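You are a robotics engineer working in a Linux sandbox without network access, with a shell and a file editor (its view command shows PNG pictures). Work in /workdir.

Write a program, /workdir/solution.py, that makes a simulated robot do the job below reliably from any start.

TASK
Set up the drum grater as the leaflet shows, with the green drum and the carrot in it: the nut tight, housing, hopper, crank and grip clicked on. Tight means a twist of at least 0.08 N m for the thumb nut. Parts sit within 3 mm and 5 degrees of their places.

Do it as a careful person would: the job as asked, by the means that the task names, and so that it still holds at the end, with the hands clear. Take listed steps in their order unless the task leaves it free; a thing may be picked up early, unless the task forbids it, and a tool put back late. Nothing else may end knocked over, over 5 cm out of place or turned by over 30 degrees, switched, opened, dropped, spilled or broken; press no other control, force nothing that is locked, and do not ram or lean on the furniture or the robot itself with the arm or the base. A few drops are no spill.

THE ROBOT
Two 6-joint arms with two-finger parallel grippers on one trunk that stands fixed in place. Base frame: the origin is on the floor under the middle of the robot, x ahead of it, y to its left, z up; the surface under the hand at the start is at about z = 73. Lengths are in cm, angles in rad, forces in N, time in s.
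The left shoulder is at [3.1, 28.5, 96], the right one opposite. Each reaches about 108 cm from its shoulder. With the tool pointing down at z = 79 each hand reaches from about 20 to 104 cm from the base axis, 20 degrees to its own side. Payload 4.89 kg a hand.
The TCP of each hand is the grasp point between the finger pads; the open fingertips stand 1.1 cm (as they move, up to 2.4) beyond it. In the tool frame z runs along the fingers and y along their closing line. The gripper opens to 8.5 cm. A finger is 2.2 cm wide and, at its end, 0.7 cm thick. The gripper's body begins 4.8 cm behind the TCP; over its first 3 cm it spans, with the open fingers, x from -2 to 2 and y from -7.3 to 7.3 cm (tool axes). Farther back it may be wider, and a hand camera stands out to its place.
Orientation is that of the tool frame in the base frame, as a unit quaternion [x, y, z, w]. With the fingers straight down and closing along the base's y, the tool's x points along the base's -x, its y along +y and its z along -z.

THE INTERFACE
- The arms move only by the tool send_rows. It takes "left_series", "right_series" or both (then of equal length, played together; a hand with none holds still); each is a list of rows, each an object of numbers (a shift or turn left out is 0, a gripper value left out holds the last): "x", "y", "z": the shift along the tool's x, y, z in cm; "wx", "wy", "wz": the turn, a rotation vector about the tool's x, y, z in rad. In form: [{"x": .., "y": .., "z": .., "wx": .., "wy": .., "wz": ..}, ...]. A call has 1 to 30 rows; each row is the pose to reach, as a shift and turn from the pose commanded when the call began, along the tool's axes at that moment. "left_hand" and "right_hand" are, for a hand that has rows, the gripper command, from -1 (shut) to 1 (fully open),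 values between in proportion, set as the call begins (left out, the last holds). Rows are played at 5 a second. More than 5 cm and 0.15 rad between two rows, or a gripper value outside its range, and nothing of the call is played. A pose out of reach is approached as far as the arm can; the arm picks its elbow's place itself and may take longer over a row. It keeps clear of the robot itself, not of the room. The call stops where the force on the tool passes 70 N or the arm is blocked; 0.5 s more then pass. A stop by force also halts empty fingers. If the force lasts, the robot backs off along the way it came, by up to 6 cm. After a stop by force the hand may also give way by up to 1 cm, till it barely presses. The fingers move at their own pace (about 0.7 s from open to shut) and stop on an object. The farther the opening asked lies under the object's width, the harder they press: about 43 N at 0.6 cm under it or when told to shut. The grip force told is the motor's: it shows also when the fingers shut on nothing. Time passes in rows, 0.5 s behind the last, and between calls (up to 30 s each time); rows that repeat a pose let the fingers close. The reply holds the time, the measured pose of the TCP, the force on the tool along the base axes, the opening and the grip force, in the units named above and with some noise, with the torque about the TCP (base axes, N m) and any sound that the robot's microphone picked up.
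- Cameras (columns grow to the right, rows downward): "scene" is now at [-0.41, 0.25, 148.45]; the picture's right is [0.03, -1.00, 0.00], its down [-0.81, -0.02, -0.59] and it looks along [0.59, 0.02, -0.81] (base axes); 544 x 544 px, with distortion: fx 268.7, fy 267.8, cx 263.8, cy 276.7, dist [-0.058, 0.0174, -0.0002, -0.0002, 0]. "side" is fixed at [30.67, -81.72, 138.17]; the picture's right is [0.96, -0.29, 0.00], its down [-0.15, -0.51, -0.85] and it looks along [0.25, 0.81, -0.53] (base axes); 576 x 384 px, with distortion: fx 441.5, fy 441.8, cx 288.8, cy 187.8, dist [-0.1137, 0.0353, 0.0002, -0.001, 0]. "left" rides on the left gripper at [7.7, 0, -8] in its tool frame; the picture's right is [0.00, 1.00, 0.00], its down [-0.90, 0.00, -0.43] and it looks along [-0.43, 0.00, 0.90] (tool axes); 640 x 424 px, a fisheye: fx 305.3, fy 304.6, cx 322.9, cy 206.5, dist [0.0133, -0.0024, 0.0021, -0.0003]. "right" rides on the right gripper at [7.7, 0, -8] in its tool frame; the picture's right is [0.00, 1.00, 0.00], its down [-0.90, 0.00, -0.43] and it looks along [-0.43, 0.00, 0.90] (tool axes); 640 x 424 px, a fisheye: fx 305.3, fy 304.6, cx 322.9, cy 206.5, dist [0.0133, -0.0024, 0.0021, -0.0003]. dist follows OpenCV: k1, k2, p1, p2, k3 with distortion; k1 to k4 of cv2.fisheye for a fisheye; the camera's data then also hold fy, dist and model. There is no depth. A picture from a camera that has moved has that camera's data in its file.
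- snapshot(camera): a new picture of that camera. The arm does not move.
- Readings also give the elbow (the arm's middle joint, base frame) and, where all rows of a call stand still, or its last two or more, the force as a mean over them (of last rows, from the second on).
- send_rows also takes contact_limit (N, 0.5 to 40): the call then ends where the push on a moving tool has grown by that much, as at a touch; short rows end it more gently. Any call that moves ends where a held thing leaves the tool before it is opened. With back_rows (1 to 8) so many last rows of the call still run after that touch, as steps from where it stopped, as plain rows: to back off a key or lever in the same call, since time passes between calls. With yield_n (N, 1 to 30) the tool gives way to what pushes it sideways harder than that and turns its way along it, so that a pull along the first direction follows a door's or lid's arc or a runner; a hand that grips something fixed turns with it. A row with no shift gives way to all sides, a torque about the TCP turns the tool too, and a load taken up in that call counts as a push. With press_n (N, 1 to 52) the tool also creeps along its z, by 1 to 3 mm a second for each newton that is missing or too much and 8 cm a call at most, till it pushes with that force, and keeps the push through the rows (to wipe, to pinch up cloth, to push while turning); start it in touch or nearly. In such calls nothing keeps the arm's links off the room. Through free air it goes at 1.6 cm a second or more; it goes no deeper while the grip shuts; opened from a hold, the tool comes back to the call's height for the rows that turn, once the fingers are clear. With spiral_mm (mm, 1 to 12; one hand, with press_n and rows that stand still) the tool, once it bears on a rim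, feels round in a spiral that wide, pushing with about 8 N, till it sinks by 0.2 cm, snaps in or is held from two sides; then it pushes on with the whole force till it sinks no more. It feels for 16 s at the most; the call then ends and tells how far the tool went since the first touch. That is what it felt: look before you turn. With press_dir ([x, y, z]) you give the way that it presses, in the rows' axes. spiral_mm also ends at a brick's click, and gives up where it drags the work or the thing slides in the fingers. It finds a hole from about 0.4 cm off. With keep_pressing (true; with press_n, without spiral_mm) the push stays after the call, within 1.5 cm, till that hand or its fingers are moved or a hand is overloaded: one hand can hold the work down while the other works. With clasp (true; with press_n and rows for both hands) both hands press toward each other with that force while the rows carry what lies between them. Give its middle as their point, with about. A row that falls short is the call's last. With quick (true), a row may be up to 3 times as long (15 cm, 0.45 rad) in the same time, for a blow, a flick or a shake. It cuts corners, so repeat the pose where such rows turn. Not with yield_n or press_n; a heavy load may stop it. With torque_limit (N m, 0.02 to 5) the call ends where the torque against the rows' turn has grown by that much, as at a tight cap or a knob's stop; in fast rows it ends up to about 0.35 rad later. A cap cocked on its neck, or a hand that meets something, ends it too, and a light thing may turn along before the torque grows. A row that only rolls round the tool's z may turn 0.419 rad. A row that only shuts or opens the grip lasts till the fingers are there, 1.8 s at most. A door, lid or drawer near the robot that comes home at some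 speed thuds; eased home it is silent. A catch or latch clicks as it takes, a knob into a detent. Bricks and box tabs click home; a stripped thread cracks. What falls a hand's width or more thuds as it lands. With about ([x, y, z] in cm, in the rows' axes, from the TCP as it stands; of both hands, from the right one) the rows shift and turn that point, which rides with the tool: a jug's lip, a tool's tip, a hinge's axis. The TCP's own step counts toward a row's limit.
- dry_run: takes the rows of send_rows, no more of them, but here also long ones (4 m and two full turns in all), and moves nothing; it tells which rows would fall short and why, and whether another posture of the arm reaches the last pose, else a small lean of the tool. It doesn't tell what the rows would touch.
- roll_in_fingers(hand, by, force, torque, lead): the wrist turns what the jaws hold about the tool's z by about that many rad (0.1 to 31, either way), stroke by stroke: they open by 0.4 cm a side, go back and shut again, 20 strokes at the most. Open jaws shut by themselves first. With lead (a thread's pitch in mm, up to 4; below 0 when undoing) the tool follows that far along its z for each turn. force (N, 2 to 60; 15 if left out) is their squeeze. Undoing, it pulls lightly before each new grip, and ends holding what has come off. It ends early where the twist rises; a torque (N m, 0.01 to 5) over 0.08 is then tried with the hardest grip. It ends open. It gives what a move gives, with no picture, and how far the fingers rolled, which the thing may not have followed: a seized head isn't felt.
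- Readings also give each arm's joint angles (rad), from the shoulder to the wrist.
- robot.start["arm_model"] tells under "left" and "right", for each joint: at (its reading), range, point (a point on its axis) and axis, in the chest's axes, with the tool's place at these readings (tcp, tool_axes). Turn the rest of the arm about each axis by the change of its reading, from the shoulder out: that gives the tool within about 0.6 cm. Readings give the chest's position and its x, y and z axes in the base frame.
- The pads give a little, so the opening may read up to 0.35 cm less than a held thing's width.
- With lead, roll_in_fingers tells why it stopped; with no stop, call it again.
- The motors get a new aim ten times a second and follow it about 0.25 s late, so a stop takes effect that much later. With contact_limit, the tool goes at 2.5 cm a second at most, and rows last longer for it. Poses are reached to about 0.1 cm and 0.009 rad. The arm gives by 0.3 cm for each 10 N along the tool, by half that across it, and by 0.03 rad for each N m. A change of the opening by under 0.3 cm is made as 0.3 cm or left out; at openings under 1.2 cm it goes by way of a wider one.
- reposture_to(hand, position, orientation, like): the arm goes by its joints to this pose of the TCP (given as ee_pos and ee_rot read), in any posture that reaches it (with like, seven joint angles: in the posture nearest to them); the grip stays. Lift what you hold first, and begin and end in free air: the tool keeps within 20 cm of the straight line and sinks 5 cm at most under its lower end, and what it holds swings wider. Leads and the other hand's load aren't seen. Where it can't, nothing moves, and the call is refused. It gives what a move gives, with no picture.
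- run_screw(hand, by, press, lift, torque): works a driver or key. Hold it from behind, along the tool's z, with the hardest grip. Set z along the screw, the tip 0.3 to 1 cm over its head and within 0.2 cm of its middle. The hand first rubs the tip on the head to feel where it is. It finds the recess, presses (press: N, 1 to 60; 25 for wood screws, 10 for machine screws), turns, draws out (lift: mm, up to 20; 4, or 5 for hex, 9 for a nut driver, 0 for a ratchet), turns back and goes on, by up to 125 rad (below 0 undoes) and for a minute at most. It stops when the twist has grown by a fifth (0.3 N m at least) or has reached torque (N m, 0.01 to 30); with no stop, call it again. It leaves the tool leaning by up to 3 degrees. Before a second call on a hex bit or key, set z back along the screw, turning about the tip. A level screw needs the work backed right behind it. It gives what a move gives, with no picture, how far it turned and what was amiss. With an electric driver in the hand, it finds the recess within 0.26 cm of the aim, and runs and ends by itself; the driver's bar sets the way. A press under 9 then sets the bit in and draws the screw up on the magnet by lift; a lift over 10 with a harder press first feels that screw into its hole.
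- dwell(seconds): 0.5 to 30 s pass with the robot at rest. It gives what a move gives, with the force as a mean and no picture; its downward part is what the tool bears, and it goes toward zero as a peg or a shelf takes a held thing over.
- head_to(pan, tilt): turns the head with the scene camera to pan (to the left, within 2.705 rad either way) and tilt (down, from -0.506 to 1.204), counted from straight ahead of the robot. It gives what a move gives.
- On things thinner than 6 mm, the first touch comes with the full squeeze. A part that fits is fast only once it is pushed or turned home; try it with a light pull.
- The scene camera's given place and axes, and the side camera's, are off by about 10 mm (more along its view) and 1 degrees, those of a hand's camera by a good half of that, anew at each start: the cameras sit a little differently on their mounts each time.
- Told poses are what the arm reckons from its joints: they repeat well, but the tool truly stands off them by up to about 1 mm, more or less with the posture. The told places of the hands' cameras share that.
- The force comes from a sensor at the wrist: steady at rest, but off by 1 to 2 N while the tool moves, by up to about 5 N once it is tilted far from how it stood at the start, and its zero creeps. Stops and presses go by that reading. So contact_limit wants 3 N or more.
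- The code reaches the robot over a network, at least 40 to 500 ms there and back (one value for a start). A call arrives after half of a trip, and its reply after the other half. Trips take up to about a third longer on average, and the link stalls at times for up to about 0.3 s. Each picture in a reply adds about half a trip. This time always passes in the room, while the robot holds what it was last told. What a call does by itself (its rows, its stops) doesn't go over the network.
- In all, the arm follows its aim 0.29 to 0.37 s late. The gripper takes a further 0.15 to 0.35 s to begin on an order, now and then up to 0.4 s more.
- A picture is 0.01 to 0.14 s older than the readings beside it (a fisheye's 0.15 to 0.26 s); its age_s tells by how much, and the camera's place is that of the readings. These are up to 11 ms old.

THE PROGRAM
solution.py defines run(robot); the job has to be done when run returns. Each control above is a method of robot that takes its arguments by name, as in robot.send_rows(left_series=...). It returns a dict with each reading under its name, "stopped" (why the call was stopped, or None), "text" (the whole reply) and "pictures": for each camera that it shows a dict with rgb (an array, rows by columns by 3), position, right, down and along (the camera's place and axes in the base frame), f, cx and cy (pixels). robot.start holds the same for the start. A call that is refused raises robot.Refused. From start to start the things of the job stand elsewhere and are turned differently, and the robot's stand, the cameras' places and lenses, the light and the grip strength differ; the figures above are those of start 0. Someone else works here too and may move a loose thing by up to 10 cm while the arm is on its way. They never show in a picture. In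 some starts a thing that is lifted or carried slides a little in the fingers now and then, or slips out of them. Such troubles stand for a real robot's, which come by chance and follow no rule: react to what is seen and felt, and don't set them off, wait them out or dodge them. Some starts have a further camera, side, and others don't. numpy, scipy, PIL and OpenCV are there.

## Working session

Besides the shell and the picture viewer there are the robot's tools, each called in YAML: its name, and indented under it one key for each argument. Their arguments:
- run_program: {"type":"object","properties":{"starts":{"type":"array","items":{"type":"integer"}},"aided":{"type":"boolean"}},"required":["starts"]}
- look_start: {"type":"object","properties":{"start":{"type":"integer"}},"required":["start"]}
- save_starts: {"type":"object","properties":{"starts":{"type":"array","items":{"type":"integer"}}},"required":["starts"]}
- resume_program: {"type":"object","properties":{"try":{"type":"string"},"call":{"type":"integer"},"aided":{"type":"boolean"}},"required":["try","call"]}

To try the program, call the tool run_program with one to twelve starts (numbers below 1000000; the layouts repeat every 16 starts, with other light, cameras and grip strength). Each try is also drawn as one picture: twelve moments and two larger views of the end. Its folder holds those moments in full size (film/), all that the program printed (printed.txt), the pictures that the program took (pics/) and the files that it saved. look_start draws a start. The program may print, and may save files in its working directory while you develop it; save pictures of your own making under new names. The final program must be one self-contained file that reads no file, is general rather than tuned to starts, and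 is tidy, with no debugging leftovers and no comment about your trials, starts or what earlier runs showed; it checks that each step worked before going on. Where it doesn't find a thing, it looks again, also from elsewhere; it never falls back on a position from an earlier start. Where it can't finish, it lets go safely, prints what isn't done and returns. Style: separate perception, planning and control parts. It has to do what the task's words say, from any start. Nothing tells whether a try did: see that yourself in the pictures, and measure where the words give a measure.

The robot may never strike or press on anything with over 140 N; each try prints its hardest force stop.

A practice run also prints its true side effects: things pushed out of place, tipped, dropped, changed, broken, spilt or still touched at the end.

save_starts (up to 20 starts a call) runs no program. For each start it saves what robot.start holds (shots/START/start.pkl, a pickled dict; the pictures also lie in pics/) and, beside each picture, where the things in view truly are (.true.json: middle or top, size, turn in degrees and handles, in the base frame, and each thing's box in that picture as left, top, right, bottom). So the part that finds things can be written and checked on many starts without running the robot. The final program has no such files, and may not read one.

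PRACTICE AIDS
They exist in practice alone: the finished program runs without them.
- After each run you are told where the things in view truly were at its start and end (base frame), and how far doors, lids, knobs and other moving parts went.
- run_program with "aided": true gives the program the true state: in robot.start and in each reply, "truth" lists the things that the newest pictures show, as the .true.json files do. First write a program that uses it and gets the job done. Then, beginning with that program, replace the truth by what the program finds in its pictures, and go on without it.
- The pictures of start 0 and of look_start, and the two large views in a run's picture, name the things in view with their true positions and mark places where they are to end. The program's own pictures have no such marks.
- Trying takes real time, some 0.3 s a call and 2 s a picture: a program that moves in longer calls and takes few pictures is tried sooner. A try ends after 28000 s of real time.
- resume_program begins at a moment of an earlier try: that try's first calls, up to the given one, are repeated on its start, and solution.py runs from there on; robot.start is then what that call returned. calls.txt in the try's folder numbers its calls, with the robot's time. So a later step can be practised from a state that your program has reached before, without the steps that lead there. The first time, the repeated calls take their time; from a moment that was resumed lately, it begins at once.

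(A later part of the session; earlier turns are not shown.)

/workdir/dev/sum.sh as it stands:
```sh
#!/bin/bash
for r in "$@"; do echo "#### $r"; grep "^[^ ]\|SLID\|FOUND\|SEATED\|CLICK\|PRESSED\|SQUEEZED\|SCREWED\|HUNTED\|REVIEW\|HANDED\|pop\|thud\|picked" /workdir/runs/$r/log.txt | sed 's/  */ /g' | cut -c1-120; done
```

```bash
cd /workdir; dev/sum.sh 029_start44 029_start45 029_start46 029_start47 029_start48 029_start49 2>&1 | cut -c1-200 | head -200
```

```text
#### 029_start44
== bowl after call 40 real 155 cpu 35
 picked bowl right tilt 15 w 0.400 open 2.600
 SEATED bowl True [-0.04 0.08 0.46]
== housing after call 65 real 237 cpu 38
 picked housing right tilt 105 w 3.960 open 6.160
 HANDED OVER by right True
 CLICK housing True grip force 40.700 0.000
 SEATED housing True [0.03 0.02 0.3 ]
== drum after call 110 real 374 cpu 42
 picked drum left tilt 0 w 5.760 open 7.960
 SEATED drum True [0.05 0.14 0.25]
== bush after call 138 real 467 cpu 47
 picked bush right tilt 0 w 3.180 open 5.380
 SEATED bush True [0.09 0.02 0.12]
== crank after call 168 real 591 cpu 51
 picked crank right tilt 30 w 1.960 open 4.160
 SLID crank im55 q 0.60 moved [ 0.5 -0.04 -0.01] [-0.4 -5.2 1.8] at [ 9.41 -0.06 12.15]
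crank: the crank has slid in the fingers
 FOUND crank im56 q 0.65 moved [-13.01 -13.78 11.59] [ 4. -46.2 -4.7] at [ -5.25 -13.77 21.6 ]
 CLICK crank True grip force 40.200 40.900
 SEATED crank True [-0. 0.13 0.28]
== nut after call 243 real 852 cpu 57
 picked nut right tilt 0 w 2.840 open 5.040
 SCREWED True short -0.099
 SEATED nut True [0.03 0.02 0.34]
== grip after call 314 real 1338 cpu 59
 picked grip right tilt 60 w 2.140 open 4.340
 SQUEEZED True
 SEATED grip True [-0.02 0.11 0.96]
== hopper after call 368 real 1617 cpu 65
 picked hopper right tilt 0 w 5.800 open 8.000
 CLICK hopper True grip force 0.100 40.300
 SEATED hopper True [0.04 0.02 0.03]
== carrot after call 395 real 1678 cpu 68
 picked carrot left tilt 0 w 2.860 open 5.060
 SEATED carrot True [-0.35 0.23 1.01]
== pusher after call 423 real 1741 cpu 75
 picked pusher left tilt 90 w 3.180 open 5.380
 HANDED OVER by left True
 SEATED pusher True [-0.06 0.09 0.36]
The grater is set up.
== end after call 462 real 1822 cpu 81
#### 029_start45
== bowl after call 36 real 134 cpu 32
 picked bowl right tilt 15 w 0.400 open 2.600
 SEATED bowl True [0.01 0.12 0.13]
== housing after call 62 real 223 cpu 34
 picked housing right tilt 120 w 3.960 open 6.160
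 HANDED OVER by right True
 CLICK housing True grip force 39.800 0.000
 SEATED housing True [-0. 0.04 0.12]
== drum after call 107 real 356 cpu 39
 picked drum left tilt 0 w 5.760 open 7.960
 SEATED drum True [0.03 0.07 1.08]
== bush after call 134 real 434 cpu 43
 picked bush right tilt 0 w 3.180 open 5.380
 SEATED bush True [0.07 0.1 1.18]
== crank after call 164 real 536 cpu 48
 picked crank right tilt 30 w 1.960 open 4.160
 CLICK crank True grip force 40.500 40.400
 SEATED crank True [-0.03 0.13 0.7 ]
== nut after call 208 real 712 cpu 51
 picked nut right tilt 0 w 2.840 open 5.040
 SCREWED True short -0.052
 SEATED nut True [-0.04 0.09 0.89]
== grip after call 297 real 1150 cpu 55
 picked grip right tilt 60 w 2.140 open 4.340
 SQUEEZED True
 SEATED grip True [-0.03 0.07 0.97]
== hopper after call 340 real 1354 cpu 61
 picked hopper right tilt 0 w 5.800 open 8.000
 CLICK hopper True grip force 0.100 40.500
 SEATED hopper True [0.05 0.02 0.2 ]
== carrot after call 367 real 1434 cpu 64
 picked carrot left tilt 90 w 2.860 open 5.060
 #380 t863 l18 F [-0.5 -0.3 -0.1] M [ 0.07 -0.03 0.01] gap 0.000 P stopped in row 18 (left hand): the held thing left th
carrot: stopped in row 18 (left hand): the held thing left the tool; the commanded pose is now the measured one
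 HUNTED carrot [-3.912 -5.948 1.463] [ 1. -0.017 -0.017]
 picked carrot right tilt 60 w 2.860 open 5.060
carrot: the carrot could not be lifted
 HUNTED carrot [ 7.758 -13.141 -0.035] [-0.004 -0.002 1. ]
 picked carrot right tilt 0 w 2.860 open 5.060
 SEATED carrot True [-0.25 0.23 0.43]
== pusher after call 451 real 1710 cpu 137
 picked pusher left tilt 90 w 3.180 open 5.380
 HANDED OVER by left True
 SEATED pusher True [-0.05 0.07 0.77]
The grater is set up.
== end after call 491 real 1794 cpu 144
#### 029_start46
== bowl after call 36 real 154 cpu 34
bowl: the bowl was moved
 HUNTED bowl [-12.688 -15.692 0.058] [ 0.001 -0. 1. ]
 picked bowl right tilt 0 w 0.400 open 2.600
 SEATED bowl True [-0.01 0.05 0.16]
== housing after call 73 real 280 cpu 37
 picked housing right tilt 120 w 3.960 open 6.160
 HANDED OVER by right True
 CLICK housing True grip force 39.300 0.000
 SEATED housing True [0.02 0. 0.36]
== drum after call 117 real 420 cpu 42
 picked drum left tilt 0 w 5.760 open 7.960
 SEATED drum True [0.19 0.12 0.33]
== bush after call 145 real 502 cpu 46
 picked bush right tilt 15 w 3.180 open 5.380
 SEATED bush True [0.17 0.02 3. ]
== crank after call 192 real 691 cpu 53
 picked crank right tilt 15 w 1.960 open 4.160
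 CLICK crank True grip force 38.800 38.500
 SEATED crank True [-0.02 0.04 0.83]
== nut after call 234 real 908 cpu 56
 picked nut right tilt 0 w 2.840 open 5.040
 SCREWED True short -0.045
 SEATED nut True [0.03 0.09 0.61]
== grip after call 300 real 1448 cpu 59
 picked grip right tilt 105 w 2.140 open 4.340
grip: stopped in row 25 (right hand): the held thing left the tool; the commanded pose is now the measured one
 HUNTED grip [ 11.013 -15.477 1.092] [ 0.999 -0.047 0.018]
 picked grip right tilt 60 w 2.140 open 4.340
 SQUEEZED True
 SEATED grip True [-0.03 0.09 0.63]
== hopper after call 379 real 1786 cpu 71
 picked hopper right tilt 15 w 5.800 open 8.000
 CLICK hopper True grip force 0.000 38.600
 SEATED hopper True [0.05 0.02 0.16]
== carrot after call 406 real 1839 cpu 73
 picked carrot left tilt 15 w 2.860 open 5.060
 SEATED carrot True [-0.28 0.23 0.94]
== pusher after call 433 real 1900 cpu 82
 picked pusher right tilt 0 w 3.180 open 5.380
 SEATED pusher True [-0.05 0.12 0.57]
The grater is set up.
== end after call 459 real 1946 cpu 84
#### 029_start47
== bowl after call 36 real 153 cpu 35
 SLID bowl im3 q 0.80 moved [ 0.18 0.28 -1.01] [-0.3 -0.1 -0. ] at [-13.35 -11.33 2.91]
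bowl: the bowl has slid in the fingers
 FOUND bowl im4 q 0.73 moved [ 8.64 1.04 14.31] [-16.4 8. -0.1] at [ -4.98 -10.86 17.32]
 SEATED bowl True [-0. 0.07 0.21]
== housing after call 67 real 266 cpu 37
 picked housing right tilt 105 w 3.960 open 6.160
 HANDED OVER by right True
 CLICK housing True grip force 31.500 0.100
 SEATED housing True [-0. 0.02 0.33]
== drum after call 110 real 404 cpu 43
 picked drum left tilt 0 w 5.760 open 7.960
 SEATED drum True [0.15 0.02 0.71]
== bush after call 137 real 492 cpu 46
 picked bush right tilt 0 w 3.180 open 5.380
 SEATED bush True [0.56 0.08 3.03]
== crank after call 167 real 632 cpu 52
 picked crank right tilt 30 w 1.960 open 4.160
 SLID crank im57 q 0.60 moved [ 0.56 -0.03 -0.03] [-0.4 -4.5 1.8] at [ 9.58 -0.06 12.04]
crank: the crank has slid in the fingers
 FOUND crank im58 q 0.62 moved [-14.92 -13.25 11.09] [ 7.8 -16.8 -14. ] at [ -6.12 -13.22 22.51]
 CLICK crank True grip force 31.500 31.800
 SEATED crank True [-0. 0.1 0.35]
== nut after call 229 real 884 cpu 57
 picked nut right tilt 0 w 2.840 open 5.040
 SCREWED True short 0.035
 SEATED nut True [0.05 0.12 1.08]
== grip after call 295 real 1387 cpu 60
 picked grip right tilt 60 w 2.140 open 4.340
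 SQUEEZED True
 SEATED grip True [0.01 0.1 1.06]
== hopper after call 341 real 1602 cpu 64
 picked hopper right tilt 15 w 5.800 open 8.000
 CLICK hopper True grip force 0.100 31.000
 SEATED hopper True [0.04 0.03 0.11]
== carrot after call 367 real 1666 cpu 67
 picked carrot right tilt 0 w 2.860 open 5.060
 SEATED carrot True [-0.18 0.26 0.37]
== pusher after call 392 real 1732 cpu 77
 picked pusher left tilt 0 w 2.640 open 4.840
 SEATED pusher True [-0.06 0.01 1.17]
The grater is set up.
== end after call 420 real 1795 cpu 80
#### 029_start48
== bowl after call 36 real 142 cpu 34
 picked bowl right tilt 15 w 0.400 open 2.600
 SEATED bowl True [-0.01 0.1 0.35]
== housing after call 61 real 223 cpu 36
 picked housing right tilt 120 w 3.960 open 6.160
 HANDED OVER by right True
 CLICK housing True grip force 43.300 0.100
 SEATED housing True [0.02 0.02 0.3 ]
== drum after call 105 real 359 cpu 42
 picked drum left tilt 0 w 5.760 open 7.960
 SEATED drum True [0.08 0.07 0.61]
== bush after call 132 real 450 cpu 46
 picked bush right tilt 60 w 3.180 open 5.380
 SEATED bush True [0.77 0.08 5.16]
== crank after call 172 real 573 cpu 52
 picked crank right tilt 30 w 1.960 open 4.160
 CLICK crank True grip force 42.600 44.100
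 SEATED crank True [0.03 0.12 0.36]
== nut after call 212 real 737 cpu 55
 picked nut right tilt 0 w 2.840 open 5.040
 SCREWED True short -0.053
```

```bash
cd /workdir; dev/sum.sh 029_start48 029_start49 2>&1 | cut -c1-200 | tail -65; grep Mem /tmp/mon.txt | sort -k3 -n | tail -3; pgrep -af mon.txt; ps aux | grep -v grep | grep "dev/fd"
```

```text
== grip after call 295 real 1174 cpu 60
 picked grip right tilt 90 w 2.140 open 4.340
grip: the grip could not be lifted
 HUNTED grip [ 9.645 -13.331 -0.025] [-0.007 0.002 1. ]
 picked grip right tilt 30 w 2.140 open 4.340
 SQUEEZED True
 SEATED grip True [-0.01 0.11 1.02]
== hopper after call 383 real 1584 cpu 73
 picked hopper right tilt 0 w 5.800 open 8.000
 CLICK hopper True grip force 0.000 43.000
 SEATED hopper True [0.04 0.02 0.13]
== carrot after call 410 real 1647 cpu 76
 picked carrot left tilt 0 w 2.860 open 5.060
 SEATED carrot True [-0.26 0.09 3.35]
== pusher after call 438 real 1715 cpu 84
 picked pusher left tilt 90 w 3.180 open 5.380
 HANDED OVER by left True
 SEATED pusher True [-0.05 0.07 1.33]
The grater is set up.
== end after call 478 real 1802 cpu 91
#### 029_start49
== bowl after call 37 real 133 cpu 31
 picked bowl right tilt 0 w 0.400 open 2.600
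 SEATED bowl True [0. 0.1 0.14]
== housing after call 62 real 215 cpu 33
 picked housing right tilt 75 w 3.960 open 6.160
 picked housing right tilt 45 w 3.960 open 6.160
 CLICK housing True grip force 0.000 38.300
 SEATED housing True [0.02 0.01 0.47]
== drum after call 110 real 348 cpu 40
 picked drum left tilt 0 w 5.760 open 7.960
 SEATED drum True [0.12 0.11 0.21]
== bush after call 150 real 455 cpu 44
 picked bush right tilt 0 w 3.180 open 5.380
 SEATED bush True [0.19 0.03 1. ]
== crank after call 179 real 568 cpu 50
 picked crank right tilt 15 w 1.960 open 4.160
 SLID crank im54 q 0.55 moved [ 1.09 -0.03 0.05] [-0.3 0.4 1. ] at [13.26 0.02 12.22]
crank: the crank has slid in the fingers
 FOUND crank im55 q 0.63 moved [-19.04 -10.6 12.99] [ 66.4 -54.9 65.6] at [ -4.49 -13.87 21.27]
 #234 t476 r4 F [ 5.4 0.6 -0.8] M [ 0.05 -0.04 0.13] gap 2.000 P [ 7.6 -0.11 12.79] LF [-5.6 0.4 -1.4] [-0.06 0.13 -0.04
 CLICK crank True grip force 38.600 38.700
 SEATED crank True [0.03 0.11 0.39]
 CLICK housing False grip force 0.200 0.000
 PRESSED HOME housing False
== nut after call 263 real 845 cpu 56
 picked nut right tilt 0 w 2.840 open 5.040
 SCREWED True short -0.177
 SEATED nut True [0.01 0.07 0.63]
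== grip after call 348 real 1377 cpu 62
 picked grip right tilt 60 w 2.140 open 4.340
 SQUEEZED True
 SEATED grip True [-0.01 0.09 0.41]
== hopper after call 401 real 1610 cpu 67
 picked hopper right tilt 15 w 5.800 open 8.000
 CLICK hopper True grip force 0.000 39.300
 SEATED hopper True [0.06 0.02 0.22]
== carrot after call 428 real 1666 cpu 69
 picked carrot left tilt 0 w 2.860 open 5.060
 SEATED carrot True [-0.27 0.25 0.45]
== pusher after call 455 real 1721 cpu 77
 picked pusher right tilt 0 w 3.180 open 5.380
 SEATED pusher True [-0.05 0.03 1.79]
The grater is set up.
== end after call 481 real 1771 cpu 80
Mem:            3984        3773         224          13         219         211
Mem:            3984        3846         154          13         215         138
Mem:            3984        3851         135          13         230         133
agent      444  0.0  0.0   6236  3764 ?        Ss   Dec25   0:00 bash /dev/fd/3
agent     9270  0.0  0.0   5976  2924 ?        S    06:04   0:00 bash /dev/fd/3
agent     9827  0.0  0.0   6236  3500 ?        S    06:40   0:00 bash /dev/fd/3
agent     9828  0.0  0.0   5976  3204 ?        S    06:40   0:00 bash /dev/fd/3
```

```bash
cd /workdir; cat src/00_head.py src/90_job.py src/60_control.py
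```

```text
"""Sets up the drum grater as its leaflet shows.

Parts of the program:
  shapes      the forms of the parts and of the gripper
  perception  finds the parts in the cameras' pictures by their edges and colours
  planning    arm kinematics, clearances, grasps and paths
  control     moves, grasps and force-guided insertions
  job         the leaflet's steps, each checked before the next

Lengths are in cm, angles in rad, forces in N. A pose is a 4x4 matrix.
"""
import copy
import functools
import itertools
import re

import cv2
import numpy as np
from scipy.sparse.csgraph import dijkstra
from scipy.spatial import cKDTree
from scipy.spatial.transform import Rotation

X, Y, Z = np.eye(3)
DEG = np.pi / 180


def unit(v):
    v = np.asarray(v, float)
    return v / max(np.linalg.norm(v), 1e-12)


def pose(rotation=None, position=(0, 0, 0)):
    T = np.eye(4)
    if rotation is not None:
        T[:3, :3] = rotation
    T[:3, 3] = position
    return T


def shift(x, y=None, z=None):
    return pose(None, x if y is None else (x, y, z))


def turn(vector, about=(0, 0, 0)):
    """The turn by a rotation vector about a point."""
    R = cv2.Rodrigues(np.asarray(vector, float))[0]
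    return pose(R, np.asarray(about, float) - R @ about)


def inverse(T):
    return pose(T[:3, :3].T, -T[:3, :3].T @ T[:3, 3])


def carry(T, points):
    return points @ T[:3, :3].T + T[:3, 3]


def rotation_vector(T):
    return Rotation.from_matrix(T[:3, :3]).as_rotvec()


def axes(z, x):
    """The rotation with this z axis whose x axis lies nearest to x."""
    z = unit(z)
    x = unit(x - z * np.dot(x, z))
    return np.column_stack([x, np.cross(z, x), z])


def angle_between(a, b):
    return float(np.arccos(np.clip(np.dot(unit(a), unit(b)), -1, 1)))


def swing(a, b):
    """The rotation vector of the least turn that takes direction a to direction b."""
    return unit(np.cross(a, b)) * angle_between(a, b)


def apart(A, B):
    """The distance and the angle between two poses."""
    cosine = (np.sum(A[:3, :3] * B[:3, :3]) - 1) / 2
    return float(np.linalg.norm(A[:3, 3] - B[:3, 3])), float(np.arccos(np.clip(cosine, -1, 1)))


# ---------------------------------------------------------------- job

ATTEMPTS = 14


class Job:
    """Works through the leaflet."""

    def __init__(self, robot, world=None):
        self.world = world or World(robot.start)
        self.body = Body(robot, self.world)
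        self.scout = Scout(self.body)
        self.handler = Handler(self.body, self.scout)
        self.fitter = Fitter(self.body, self.scout, self.handler)

    def prepare(self):
        self.scout.find_stand()
        self.scout.survey()
        self.scout.take_stock()

    def step(self, name):
        """Does one of the leaflet's steps, and sees that it leaves the housing clicked on."""
        setbacks = []
        while len(setbacks) < ATTEMPTS:
            try:
                if setbacks:
                    self.recover(name, afresh=setbacks.count(setbacks[-1]) % 2 == 0)
                if name not in self.world.fitted:
                    self.secure_housing()
                    self.fitter.fit(name)
                return self.secure_housing()
            except Setback as setback:
                setbacks.append(str(setback))
                print(f'{name}: {setback}')
        raise Setback(f'the {name} could not be fitted')

    def secure_housing(self):
        if self.body.popped and 'housing' in self.world.fitted and not any(self.world.held.values()):
            self.fitter.refit_housing()

    def recover(self, name, afresh):
        """Sorts out what became of a part after a setback. To begin afresh, it is set down and the stand is looked at."""
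        handler, hand = self.handler, self.world.holder(name)
        handler.release_drum()
        if hand and (not handler.look_over(hand) or afresh) and self.world.held[hand]:
            handler.put_aside(hand)
        if afresh:
            self.scout.check_stand()

    def finish(self):
        """Lets go of everything safely and takes the hands clear."""
        handler = self.handler
        for action in [functools.partial(self.empty, hand) for hand in HANDS] + [handler.release_drum] + [
                functools.partial(self.body.park, hand) for hand in HANDS]:
            try:
                action()
            except Setback as setback:
                print(f'while clearing away: {setback}')

    def empty(self, hand):
        if self.world.held[hand] and not self.handler.has_lost(hand):
            try:
                self.handler.put_aside(hand)
            except Setback:
                self.handler.lower(hand)
        self.world.held[hand] = None


def run(robot):
    job = Job(robot)
    try:
        job.prepare()
        for name in SEATS:
            job.step(name)
    except Setback as setback:
        print(f'Stopped: {setback}.')
    job.finish()
    missing = [name for name in SEATS if name not in job.world.fitted]
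    print('Not done: ' + ', '.join(missing) + '.' if missing else 'The grater is set up.')


# ---------------------------------------------------------------- control

class Setback(Exception):
    """Something went otherwise than planned; the step may be tried again."""


GIVE = 0.03   # how far in cm an arm gives for each newton


class Body:
    """Drives the arms and keeps the world's record of them up to date."""

    def __init__(self, robot, world):
        self.robot, self.world = robot, world
        self.mounts = {hand: Mount() for hand in HANDS}
        self.reading = dict(robot.start)
        self.zeros = {hand: np.zeros((2, 3)) for hand in HANDS}
        self.clicked = False   # whether a part was heard to click on since the last taring
        self.popped = False    # whether the housing's clip was heard to come undone since it was last pressed on
        self.undone = False    # whether it has stayed silent since, so that the next click may be its own
        self.note(robot.start)

    def listen(self, reply):
        for sound in re.findall('pop|snap', str(reply.get('heard'))):
            self.clicked = self.clicked or sound == 'snap' and not self.undone
            self.undone = sound == 'pop'
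            self.popped = self.popped or self.undone
        return reply

    def note(self, reply):
        self.reading.update(self.listen(reply))
        for hand in HANDS:
            self.world.joints[hand] = np.array(self.reading[hand + '_joint angles'])[[0, 1, 3, 4, 5, 6]]
            self.world.gaps[hand] = float(self.reading[hand + '_finger_gap'])
            self.world.tools[hand] = pose(Rotation.from_quat(self.reading[hand + '_ee_rot']).as_matrix(),
                                          self.reading[hand + '_ee_pos'])
        return reply

    def tool(self, hand):
        return self.world.tools[hand]

    def wrench(self, hand):
        """The force on a tool and the torque about its TCP, counted from the last taring."""
        return np.array([self.reading[hand + '_force'], self.reading[hand + '_wrist_torque']], float) - self.zeros[hand]

    def zero(self, hand):
        """Takes what a hand felt last for no load."""
        self.zeros[hand] += self.wrench(hand)

    def tare(self, hand):
        """Rests to learn what a hand feels without a load, and begins to listen anew."""
        self.rest(hand, 3)
        self.zero(hand)
        self.clicked = False

    def twist(self, hand, axis, point):
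        """The torque in N m that a hand feels about an axis through a point."""
        force, torque = self.wrench(hand)
        return float((torque + np.cross(self.tool(hand)[:3, 3] - point, force) / 100) @ axis)

    def play_together(self, series, **options):
        """Sends each hand's tool poses as rows; gives the reason if the robot stopped."""
        for first in range(0, max(map(len, series.values())), 30):
            for hand, poses in series.items():
                steps = inverse(self.tool(hand)) @ poses[first:first + 30]
                options[hand + '_series'] = [dict(zip(('x', 'y', 'z', 'wx', 'wy', 'wz'), map(float, [*T[:3, 3], *rotation_vector(T)])))
                                             for T in steps]
            try:
                reply = self.note(self.robot.send_rows(**options))
            except self.robot.Refused as refusal:
                raise Setback(f'a move was refused: {refusal}') from refusal
            if reply['stopped']:
                return reply['stopped']
        return None

    def play(self, hand, poses, opening=None, **options):
        if opening is not None:
            options[hand + '_hand'] = float(np.clip(2 * opening / WIDEST - 1, -1, 1))
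        return self.play_together({hand: poses}, **options)

    def line(self, hand, goal, pace=3.0, about=(0, 0, 0), **options):
        """Moves a point of the tool straight to where it is at the goal, by so many cm a row."""
        here = self.tool(hand)
        about = np.asarray(about, float)
        step = offset(here, goal, about)
        distance, angle = apart(here, goal)
        count = max(1, int(np.ceil(max(distance / pace, angle / min(0.13, 0.06 * pace)))))
        return self.play(hand, [shift(k * step[:3]) @ turn(k * step[3:], carry(here, about)) @ here
                                for k in np.minimum(1, np.arange(1, count + 2) / count)], **options)

    def back_off(self, hand, distance):
        """Draws an empty hand back along its fingers."""
        goal = self.tool(hand) @ shift(0, 0, -distance)
        if 'left the tool' in (self.line(hand, goal, 1.5) or ''):
            self.line(hand, goal, 1.5)

    def rest(self, hand, rows=1, opening=None, **options):
        """Stands still, for the fingers to move or for a steady force reading."""
        return self.play(hand, [self.tool(hand)] * rows, opening, **options)

    def travel(self, hand, goal, opening=None, margin=1.2):
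        """Takes the tool, and what it holds, to a pose by a free path."""
        world, arm = self.world, self.world.arms[hand]
        end = arm.solve(goal)[0]
        if np.isnan(end).any():
            raise Setback('out of reach')
        space, gap, load = Space(world, hand), max(world.gaps[hand], opening or 0), world.held[hand]
        path = plan_path(space, world.joints[hand], end, gap, load, margin)
        if path is None and space.clearance(world.joints[hand], gap, load)[0] < 0.6:
            self.line(hand, roomiest_way(space, self.tool(hand), world.gaps[hand], load), 0.5, contact_limit=6)
            path = plan_path(space, world.joints[hand], end, gap, load, margin)
        if path is None:
            world.balked.append((hand, goal))
            raise Setback('no free path')
        q = np.concatenate([joint_line(arm, a, b) for a, b in zip([world.joints[hand]] + path, path)] + [[end]])
        stopped = self.play(hand, arm.forward(q)[0], opening)
        if stopped:
            raise Setback(stopped)
        distance, angle = apart(self.tool(hand), goal)
        if distance > 0.25 or angle > 0.012:
            self.line(hand, goal)
            distance, angle = apart(self.tool(hand), goal)
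        if distance > 1.0 or angle > 0.06:
            world.balked.append((hand, goal))
            raise Setback('the arm fell short')
        self.zero(hand)

    def park(self, hand):
        """Takes an empty hand to its own side, out of the other's way."""
        if not self.world.busy(hand) and apart(self.tool(hand), PARKED[hand])[0] > 2:
            self.travel(hand, PARKED[hand])

    def pressing(self, hand, way, force):
        """The options of a call in which a hand keeps pushing along a direction, allowing for what it reads unloaded."""
        reading = float(np.clip(force - self.zeros[hand][0] @ way, 1, 52))
        return dict(press_n=reading, press_dir=[float(c) for c in way @ self.tool(hand)[:3, :3]])

    def eased(self, hand, way):
        """The tool's pose, shifted so that it gives way to the force across a direction."""
        force = self.wrench(hand)[0]
        return shift(np.clip(GIVE * (force - way * (force @ way)), -0.2, 0.2)) @ self.tool(hand)

    def press(self, hand, way, force, rows=5, **options):
        """Pushes along a direction with a set force."""
        return self.play(hand, [self.tool(hand)] * rows, **self.pressing(hand, way, force), **options)

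    def touch(self, hand, way, distance):
        """Creeps along a direction until the tool meets something; tells whether it did."""
        return bool(self.line(hand, shift(way * distance) @ self.tool(hand), 0.06, contact_limit=3.5))

    def load(self, forces):
        """Shifts the hands by as much as their arms give in coming to push with these forces; gives the least of their pushes."""
        series = {}
        for hand, force in forces.items():
            missing, along = force + self.wrench(hand)[0], self.tool(hand)[:3, 2]
            step = GIVE / 2 * (missing + along * (missing @ along))
            series[hand] = [shift(share * step) @ self.tool(hand) for share in (0.5, 1, 1, 1)]
        self.play_together(series)
        return min(-self.wrench(hand)[0] @ unit(force) for hand, force in forces.items())

    def clasp(self, way, force):
        """Pushes with the right hand along a way and with the left one against it; gives the lesser push."""
        return self.load({'left': -force * way, 'right': force * way})

    def lean(self, hand, way, force=3.2):
        """Steps along a way, giving way sideways, until the hand bears on something with most of a light force."""
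        for _ in range(12):
            if self.load({hand: force * way}) > 0.75 * force - 0.6:
                return

    def holds_together(self, way):
        """Tries with a light pull whether what the right hand has put on along a way is fast on what the left one holds."""
        pull = 0.0
        for _ in range(8):
            pull = self.clasp(-way, max(0, pull) + 2.5)
            if pull > 3:
                break
        for _ in range(2):
            self.clasp(way, 0.5)
        return pull > 3

    def picture(self, hand):
        reply = self.listen(self.robot.snapshot(camera=hand))
        view = View(reply['pictures'][hand], self.mounts[hand], round(self.world.gaps[hand], 1))
        if self.world.board is not None:
            view.balance(board_points(self.world.board))
        return view
```

```bash
cd /workdir; kill 9270; cat src/80_work.py
```

```text
class Handler:
    """Takes loose parts up and sets them down."""

    def __init__(self, body, scout):
        self.body, self.scout, self.world = body, scout, body.world
        self.grasps = {}

    def grip(self, name, hold, tool):
        """Goes in from where the hand stands back, shuts the fingers and checks that they stop at the part's width.

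        On a part that sits in its seat the hand gives way as they shut, so that it leaves the stand unloaded."""
        body, hand = self.body, hold.hand
        body.line(hand, tool @ shift(0, 0, 1 - BACK_OFF))
        blocked = body.line(hand, tool, 0.5, contact_limit=8) or apart(body.tool(hand), tool)[0] > 0.4
        if not blocked and SEATS[name].begun(self.world, hold.part):
            body.rest(hand, 10, opening=0, yield_n=2)
        elif not blocked:
            body.rest(hand, 2, opening=0)
        if blocked or abs(self.world.gaps[hand] - hold.grasp.width) > 0.45:
            self.world.balked.append((hand, tool))
            self.open_and_back_off(hand, hold.opening)
            raise Setback(f'the fingers missed the {name}')

    def take(self, name, hold, T):
        """Takes hold of a part at a pose. The pads centre it between them and set it square to them."""
        world, hand = self.world, hold.hand
        self.grip(name, hold, hold.moved_with(name, T))
        planned = inverse(hold.grasp.tool)
        off = nearest_twin(name, inverse(self.body.tool(hand)) @ T, planned) @ hold.grasp.tool
        self.scout.gripped[hand] = shift(off[0, 3], 0, off[2, 3]) @ turn(Y * rotation_vector(off)[1]) @ planned
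        self.grasps[hand], self.scout.usual_fit[hand] = hold.grasp, 0.65
        world.poses.pop(name, None)
        world.held = {hand: (name, self.scout.gripped[hand]), other(hand): None}

    def pick(self, name, hold, views):
        body, world, hand = self.body, self.world, hold.hand
        body.park(other(hand))
        body.travel(hand, hold.tool @ shift(0, 0, -BACK_OFF), hold.opening)
        self.scout.confirm(name, views + [body.picture(hand)])
        self.take(name, hold, world.poses[name])
        taken_at = body.tool(hand)
        if body.line(hand, shift(-4 * hold.way) @ taken_at, 0.5, contact_limit=7):
            if not self.has_lost(hand):
                body.line(hand, taken_at, 0.3, contact_limit=5)
                self.let_go(hand, hold.opening)
            raise Setback(f'the {name} could not be lifted')
        self.check_hold(hand, [body.picture(hand)])

    def hand_over(self, giver):
        """Passes the held part to the other hand, which takes it as its seat needs it; tells whether that is possible."""
        body, world, taker = self.body, self.world, other(giver)
        name = world.held[giver][0]
        plan = taker in SEATS[name].hands and plan_handover(world, name, giver, self.present_grasp(giver))
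        if not plan:
            return False
        _, show, take = plan
        self.release_drum()
        body.park(taker)
        body.travel(giver, show.tool)
        body.travel(taker, take.tool @ shift(0, 0, -BACK_OFF), take.opening)
        self.check_hold(giver, [body.picture(giver), body.picture(taker)])
        self.take(name, take, world.where(name))
        self.open_and_back_off(giver, show.opening)
        self.check_hold(taker, [body.picture(taker), body.picture(giver)])
        return True

    def has_lost(self, hand):
        return self.world.gaps[hand] < self.grasps[hand].width - max(0.25, 0.3 * self.grasps[hand].width)

    def check_hold(self, hand, views):
        if self.has_lost(hand):
            raise Setback(f'the {self.world.held[hand][0]} has slipped out of the fingers')
        if not self.scout.follow_held(hand, views):
            raise Setback(f'the {self.world.held[hand][0]} has slid in the fingers')

    def look_over(self, hand):
        """Finds out whether and how a hand still holds its part; tells whether that is known now."""
        self.body.rest(hand, 3)
        seen = not self.has_lost(hand) and self.scout.find_held(hand)
        if self.has_lost(hand):
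            self.note_loss(hand)
        elif self.world.gaps[hand] < self.grasps[hand].width - 0.25:
            self.grasps[hand] = self.present_grasp(hand)
        return seen

    def present_grasp(self, hand):
        """The planned grasp or, if the part has slid, the one that the hand has now."""
        (name, lies), planned = self.world.held[hand], self.grasps[hand]
        if alike(name, lies, inverse(planned.tool), 0.25, 4 * DEG):
            return planned
        lies = nearest_twin(name, lies, inverse(planned.tool))
        return Grasp(inverse(lies), min(planned.width, self.world.gaps[hand] + 0.1), angle_between(lies[:3, 2], -Z) / DEG, planned.cost)

    def open_and_back_off(self, hand, opening):
        self.body.rest(hand, 2, opening)
        self.body.back_off(hand, BACK_OFF)

    def let_go(self, hand, opening):
        world = self.world
        name = world.held[hand][0]
        world.poses[name], world.held[hand] = world.where(name), None
        self.open_and_back_off(hand, opening)

    def note_loss(self, hand):
        """Opens a hand that its part has slipped from, and leaves the part to be searched for."""
        name = self.world.held[hand][0]
        self.let_go(hand, self.grasps[hand].opening(1.0))
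        self.scout.lose(name)

    def tool_for(self, hand, T, like):
        """The tool's pose that puts the held part at a pose, turned as nearly as can be like another."""
        name, lies = self.world.held[hand]
        return nearest_twin(name, T, like @ lies) @ inverse(lies)

    def set_down(self, hold):
        body, hand = self.body, hold.hand
        body.travel(hand, shift(0, 0, 4) @ hold.tool)
        if self.has_lost(hand):
            raise Setback(f'the {self.world.held[hand][0]} has slipped out of the fingers')
        self.scout.follow_held(hand, [body.picture(hand)])
        tool = self.tool_for(hand, hold.part, hold.tool)
        if not body.line(hand, shift(0, 0, 0.8) @ tool, 0.5, contact_limit=6):
            body.line(hand, shift(0, 0, -0.6) @ tool, 0.1, contact_limit=4)
        self.let_go(hand, hold.opening)

    def put_aside(self, hand):
        """Sets the held part down at a free place."""
        name = self.world.held[hand][0]
        self.body.park(other(hand))
        hold = resting_hold(Space(self.world, hand), name, self.present_grasp(hand))
        if not hold:
            raise Setback(f'there is no place to set the {name} down')
        self.set_down(hold)

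    def lower(self, hand):
        """Lets the held part down where the hand is, until it touches, and lets it go."""
        self.body.line(hand, shift(0, 0, -40) @ self.body.tool(hand), 0.5, contact_limit=4)
        self.let_go(hand, self.grasps[hand].opening(1.0))

    def plan(self, name):
        """How to take a loose part and where to leave it; the left hand lets the drum go if it is needed or in the way."""
        world, plans = self.world, []
        if carry(inverse(world.stand), world.poses[name][:3, 3])[0] < -3:
            self.release_drum()
        for T in ends_swapped(name, world.poses[name]):
            world.poses[name] = T
            plans.append((*plan_transfer(world, name), T))
        cost, take, leave, world.poses[name] = min(plans, key=lambda plan: plan[0])
        if world.steadying and cost > 9:
            self.release_drum()
            return self.plan(name)
        return take, leave

    def take_up(self, name):
        """Takes a loose part up; gives where it is to be left."""
        world = self.world
        take, leave = self.plan(name)
        planned = world.poses[name]
        views = self.scout.examine(take.hand if take else self.scout.free_hand(planned[:3, 3]), name)
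        if self.scout.review(name, views) or not take or not alike(name, planned, world.poses[name], 0.4, 5 * DEG):
            take, leave = self.plan(name)
        if not take:
            raise Setback(f'there is no way to take the {name}')
        self.pick(name, take, views)
        return leave

    def fetch(self, name):
        """Gets a part into a hand, held so that it can go to its seat."""
        world = self.world
        for _ in range(5):
            leave = None if world.holder(name) else self.take_up(name)
            hand = world.holder(name)
            if isinstance(leave, Hold):
                self.set_down(leave)
            elif leave != 'other hand' and self.seat_hold(hand) or self.hand_over(hand):
                return
            else:
                self.put_aside(hand)
        raise Setback(f'the {name} cannot be held as its seat needs it')

    def seat_hold(self, hand):
        """The hold with which a hand can bring its part to the seat, or None."""
        name = self.world.held[hand][0]
        if hand not in SEATS[name].hands:
            return None
        return seat_site(seat_space(self.world, hand, name), name, [self.present_grasp(hand)]).best()

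    def retake(self, name):
        """Takes hold of a part that is partly in its seat; gives the hold."""
        world, seat = self.world, SEATS[name]
        for hand in seat.hands:
            hold = seat_site(Space(world, hand, [name], making_way=True), name, at=world.poses[name]).best()
            if hold:
                self.body.park(other(hand))
                self.body.travel(hand, hold.tool @ shift(0, 0, -BACK_OFF), hold.opening)
                return hold
        raise Setback(f'there is no way to take the {name} in its seat')

    def release_drum(self):
        if self.world.steadying:
            self.world.steadying = False
            self.open_and_back_off('left', 7.5)

    def steady_drum(self, name):
        """Holds the drum in the housing by its flange, and pushes it home, for a part that goes on at its other end."""
        if not self.world.steadying:
            self.scout.measure_base(name, self.scout.look_at_seat('bush'))
            true_up(self.world)
            hold = steadying_hold(self.world)
            if not hold:
                raise Setback('there is no way to steady the drum')
            self.body.park('right')
            self.body.travel('left', hold.tool @ shift(0, 0, -BACK_OFF), hold.opening)
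            self.grip('drum', hold, hold.tool)
            self.world.steadying = True
        self.body.lean('left', SEATS['drum'].way(self.world))


THREAD_PITCH = 0.125
FREE_RUN = 26.0   # how far in rad a nut that has just caught can be spun on without meeting the crank
TIGHT = 0.2       # the twist in N m to which it is done up


class Screwing:
    """The strokes of a hand that holds the nut at the shaft.

    A slanting hand has to swing wide: it goes slowly to stay on its arc, and its force sensor's zero drifts on the way."""

    def __init__(self, body, hold):
        world, seat = body.world, SEATS['nut']
        self.body, self.hand, self.opening, self.slanting = body, hold.hand, hold.opening, hold.grasp.tilt > 5
        self.pace = 0.06 if self.slanting else 0.14
        self.axis, self.centre, self.nominal = seat.way(world), seat.home(world)[:3, 3], body.tool(hold.hand)
        tight = shift(self.axis * (seat.miss(world, world.where('nut'))[0] + 0.2)) @ self.nominal
        self.first, self.last = free_turn(Space(world, self.hand), tight, self.axis, self.centre, self.opening)

    @property
    def angle(self):
        middle = (self.first + self.last) / 2
        return middle + rotation_vector(self.body.tool(self.hand) @ inverse(turn(self.axis * middle) @ self.nominal)) @ self.axis

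    def swing_to(self, goal, step, **options):
        """Turns the hand to an angle, going forward with the thread; gives the reason if it was stopped."""
        begun = self.angle
        angles = np.linspace(begun, goal, 2 + int(abs(goal - begun) / step))[1:]
        depths = ((self.body.tool(self.hand) - self.nominal)[:3, 3] @ self.axis
                  + THREAD_PITCH / (2 * np.pi) * np.maximum(angles - begun, 0))
        return self.body.play(self.hand, [shift(self.axis * d) @ turn(self.axis * a, self.centre) @ self.nominal
                                          for a, d in zip(angles, depths)], **options)

    def catch(self):
        """Presses the nut on the thread while turning it; tells whether it then holds against a light pull."""
        body, hand = self.body, self.hand
        for _ in range(2):
            self.swing_to(max(self.first, self.last - 4.0), 0.14)
            misread = np.clip(-body.wrench(hand)[0] @ self.axis, 0, 3)
            self.swing_to(self.last, self.pace, **body.pressing(hand, self.axis, 5 + misread))
            if body.holds_together(self.axis):
                return True
            body.lean('left', -self.axis)
            body.touch(hand, self.axis, 1.0)
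        return False

    def new_grip(self):
        self.body.rest(self.hand, 1, self.opening)
        self.swing_to(self.first, 0.4, quick=True)
        self.body.rest(self.hand, 3, 0)
        self.body.zero(self.hand)

    def twist(self):
        """The steady twist against turning on."""
        self.body.rest(self.hand, 4)
        return -self.body.twist(self.hand, self.axis, self.centre)

    def was_tight(self, twist):
        """Opens the fingers; tells whether a tight twist goes away with that, which a drift of the sensor would not."""
        self.body.rest(self.hand, 1, self.opening)
        return twist - self.twist() > 0.7 * TIGHT

    def snug(self):
        """Turns on in small steps; tells whether the twist rose to a tight one."""
        for _ in range(8):
            self.swing_to(self.angle + 0.04, 0.02)
            twist = self.twist()
            if twist > TIGHT:
                if self.was_tight(twist):
                    return True
                self.body.zero(self.hand)
                self.body.rest(self.hand, 3, 0)
        return False

    def tighten(self, free_run, has_lost):
        """Turns the nut on, quickly while it is sure to run free; tells whether it came to take a tight twist."""
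        turned = 0.0
        while turned < 2.5 * FREE_RUN:
            if self.angle > self.last - 0.15:
                if self.slanting and turned > free_run and self.was_tight(self.twist()):
                    return True
                self.new_grip()
                if has_lost(self.hand):
                    return False
            begun = self.angle
            if turned + self.last - begun < free_run and not self.slanting:
                stopped = self.swing_to(self.last, 0.4, quick=True, torque_limit=1.5 * TIGHT)
            else:
                stopped = self.swing_to(self.last, self.pace, torque_limit=3.5 * TIGHT if self.slanting else TIGHT)
            if stopped and self.snug():
                return True
            turned += max(self.angle - begun, 0.5) + 8 * bool(stopped)
        return False


class Fitter:
    """Puts parts in their seats."""

    def __init__(self, body, scout, handler):
        self.body, self.scout, self.handler, self.world = body, scout, handler, body.world

    def short_of(self, name):
        """How far the held part still is from where it is to be let go."""
        return SEATS[name].miss(self.world, self.world.where(name))[0] - SEATS[name].drop

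    def line_up(self, hand, name):
        """Brings the held part before its seat, measuring both; gives the hold at the seat."""
        body, world, scout, handler, seat = self.body, self.world, self.scout, self.handler, SEATS[name]
        hold = handler.seat_hold(hand)
        if not hold:
            raise Setback(f'the {name} cannot reach its seat as it is held')

        def before_seat(distance):
            return shift(-seat.way(world) * (seat.lead + distance)) @ handler.tool_for(hand, seat.release(world), hold.tool)

        body.park(other(hand))
        room = Space(world, hand).clearance(world.arms[hand].solve([before_seat(STANDOFF + d) for d in (3, 2, 1)]),
                                            world.gaps[hand], world.held[hand])
        body.travel(hand, before_seat(STANDOFF + 3 - np.append(room > 0.5, True).argmax()))
        views = [body.picture(hand)]
        handler.check_hold(hand, views)
        scout.measure_base(name, views)
        body.line(hand, before_seat(STANDOFF), 1.5)
        now = [body.picture(hand)]
        if name == 'drum':
            mouth = carry(world.poses['housing'], -5.0 * X)
            now += filter(None, [scout.look('right', mouth, 22, np.arctan2(world.stand[1, 1], world.stand[0, 1]) + 0.5, 55 * DEG)])
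        handler.check_hold(hand, now)
        scout.measure_base(name, views + now)
        body.park(other(hand))
        body.line(hand, before_seat(0.3), 1.0)
        return hold

    def advance(self, hand, name, beyond):
        """Moves the held part toward a little beyond its place, until it touches."""
        seat, body = SEATS[name], self.body
        distance = self.short_of(name) + beyond
        for stretch, pace in ((distance - 2.5, 0.35), (min(distance, 2.5), 0.12)):
            if stretch > 0 and body.line(hand, shift(seat.way(self.world) * stretch) @ body.tool(hand), pace, contact_limit=5):
                return

    def wiggle(self, hand, way, radius):
        """Pushes lightly while giving way sideways, going round a small circle and rocking about the way."""
        body = self.body
        middle, across = body.eased(hand, way), axes(way, Z + 0.1 * X)[:, :2]
        centre = self.world.where(self.world.held[hand][0])[:3, 3]
        poses = [shift(radius * across @ [np.cos(a), np.sin(a)]) @ turn(way * 0.25 * radius * np.sin(2 * a), centre) @ middle
                 for a in np.linspace(0, 2 * np.pi, 10)]
        body.play(hand, poses + [middle] * 4, **body.pressing(hand, way, 6))

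    def slide_in(self, hand, name):
        """Slides the held part into its seat, feeling round where it is held up; tells whether it got there."""
        seat, way = SEATS[name], SEATS[name].way(self.world)
        slack = 0.2 if name == 'bowl' else 0.35
        beyond = 0 if seat.drop else -0.15 if name == 'drum' else 0.3
        self.advance(hand, name, beyond)
        radii = [0, 0.08, 0.15]
        while radii and self.short_of(name) > slack and not seat.drop and not self.handler.has_lost(hand):
            before, radius = self.short_of(name), radii.pop(0)
            if not radius:
                self.body.lean(hand, way, 6.5)
            elif before > seat.lead - 0.5:
                self.body.press(hand, way, 6, 3, spiral_mm=4)
                radii = []
            else:
                self.wiggle(hand, way, radius)
            if slack < self.short_of(name) < before - 0.4:
                self.advance(hand, name, beyond)
                radii = [0, 0.08, 0.15]
        return self.short_of(name) < slack + 0.25 and not self.handler.has_lost(hand)

    def push_harder(self, hand, name, most):
        """Pushes harder and harder until a part clicks; tells whether it did."""
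        body, way = self.body, SEATS[name].way(self.world)
        if name == 'crank':
            return self.clasp_crank(way, most)
        for force in np.arange(18, most + 4, 4.5):
            if not body.clicked:
                body.press(hand, way, force, 4)
        body.press(hand, way, 1.5, 4)
        return body.clicked

    def clasp_crank(self, way, most):
        """Pushes the crank against the left hand, in small steps so that the stand never takes much of the push."""
        body, pushes = self.body, [0.0]
        while not body.clicked and pushes[-1] < most and (len(pushes) < 6 or pushes[-1] > pushes[-4] + 1.5):
            pushes.append(body.clasp(way, max(0, pushes[-1]) + 5))
        push = pushes[-1]
        for _ in range(12):
            if push > 2:
                push = body.clasp(way, max(0.5, push - 7))
        return body.clicked

    def before_push(self, name):
        """Takes a hand before a part that sits in its seat, for one of pushes_on; gives the hold and the tool's pose for it."""
        body, world = self.body, self.world
        true_up(world)
        hold = push_hold(world, name)
        if not hold:
            raise Setback(f'there is no way to push the {name} home')
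        body.park(other(hold.hand))
        body.travel(hold.hand, hold.tool @ shift(0, 0, -BACK_OFF), hold.opening)
        self.scout.measure_base(name, [body.picture(hold.hand)])
        return hold, hold.moved_with(name, seated_pose(world, name))

    def brace_drum(self):
        """Changes the left hand's hold on the drum's flange for a touch on its end."""
        body, way = self.body, SEATS['drum'].way(self.world)
        body.rest('left', 2, 7.5)
        pads = carry(body.tool('left'), gripper_corners(5.0)[:16])
        overlap = ((pads - SEATS['drum'].home(self.world)[:3, 3]) @ way).max()
        body.line('left', shift(-way * (overlap + 0.4)) @ body.tool('left'), 1.0)
        body.rest('left', 3, 5.0)
        body.touch('left', way, 0.8)

    def press_home(self, name):
        """Pushes with the ends of the fingers on a part that sits in its seat; tells whether it clicked."""
        body, backed = self.body, name == 'crank'
        hold, tool = self.before_push(name)
        if backed:
            self.brace_drum()
        body.line(hold.hand, tool @ shift(0, 0, -2), 1.5)
        body.line(hold.hand, tool, 0.3, contact_limit=5)
        body.tare(hold.hand)
        clicked = body.touch(hold.hand, SEATS[name].way(self.world), 1.0) and self.push_harder(hold.hand, name, 36)
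        body.back_off(hold.hand, BACK_OFF)
        self.handler.release_drum()
        return clicked

    def squeeze_grip(self):
        """Squeezes grip and crank together in one hand, which leaves the stand unloaded; tells whether the grip clicked."""
        self.handler.release_drum()
        hold, tool = self.before_push('grip')
        self.handler.grip('grip', hold, tool)
        self.body.rest(hold.hand, 2)
        self.handler.open_and_back_off(hold.hand, hold.opening)
        return self.body.clicked

    def screw_on(self, hold, begun):
        """Screws the held nut on, which may be on the thread already; tells whether it got tight."""
        screwing = Screwing(self.body, hold)
        if not begun:
            if screwing.slanting:
                screwing.swing_to(screwing.last, 0.14)
                self.body.tare(hold.hand)
            self.advance(hold.hand, 'nut', -0.5)
            if not screwing.catch():
                self.withdraw(hold.hand, 'nut')
                raise Setback('the nut did not catch the thread')
        return screwing.tighten(0 if begun else FREE_RUN - 4, self.handler.has_lost)

    def refit_housing(self):
        """Presses the housing on again after its clip has come undone."""
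        self.handler.release_drum()
        self.body.popped = self.body.undone = False
        clicked = self.press_home('hopper' if 'hopper' in self.world.fitted else 'housing')
        if not clicked and self.scout.standing_proud('housing', self.scout.look_at_seat('housing')):
            self.body.popped = True
            raise Setback('the housing has come undone')

    def withdraw(self, hand, name):
        seat = SEATS[name]
        distance = seat.lead + STANDOFF - self.short_of(name)
        if distance > 0:
            self.body.line(hand, shift(-seat.way(self.world) * distance) @ self.body.tool(hand), 0.4, contact_limit=12)

    def take_to_seat(self, name):
        """Gets a part before its seat, or takes it where it is in there already; gives the hold and which of these it was."""
        world, handler, seat = self.world, self.handler, SEATS[name]
        if not seat.backed:
            handler.release_drum()
        if not world.holder(name) and name not in world.poses:
            self.scout.hunt(name)
        true_up(world)
        begun = not world.holder(name) and seat.begun(world, world.poses[name])
        if not begun:
            handler.fetch(name)
        if seat.backed:
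            handler.steady_drum(name)
        if begun:
            hold = handler.retake(name)
            handler.take(name, hold, world.poses[name])
        else:
            hold = self.line_up(world.holder(name), name)
        self.body.tare(hold.hand)
        return hold, begun

    def put_in(self, name):
        """Brings a part home and lets it go; tells whether it was felt or heard to become fast, if it has to."""
        world, seat = self.world, SEATS[name]
        hold, begun = self.take_to_seat(name)
        if name == 'nut':
            fast = self.screw_on(hold, begun)
        elif self.slide_in(hold.hand, name):
            fast = not seat.clicks or name != 'grip' and self.push_harder(hold.hand, name, 30)
        else:
            self.withdraw(hold.hand, name)
            raise Setback(f'the {name} did not go into its seat')
        if name == 'drum':
            world.poses[name], world.held[hold.hand], world.steadying = world.where(name), None, True
        else:
            self.handler.let_go(hold.hand, hold.opening)
        if seat.clicks or seat.drop:
            world.poses[name] = seated_pose(world, name)
        if seat.clicks and not fast:
            fast = self.squeeze_grip() if name == 'grip' else self.press_home(name)
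        return fast

    def fit(self, name):
        """One attempt at one of the leaflet's steps."""
        world, scout, seat = self.world, self.scout, SEATS[name]
        fast = self.put_in(name)
        if name == 'housing':
            self.body.popped = self.body.undone
        views = scout.look_at_seat(name)
        if not scout.seated(name, views) or not fast and (not seat.clicks or scout.standing_proud(name, views)):
            raise Setback(f'the {name} is not home')
        world.fitted.append(name)
```

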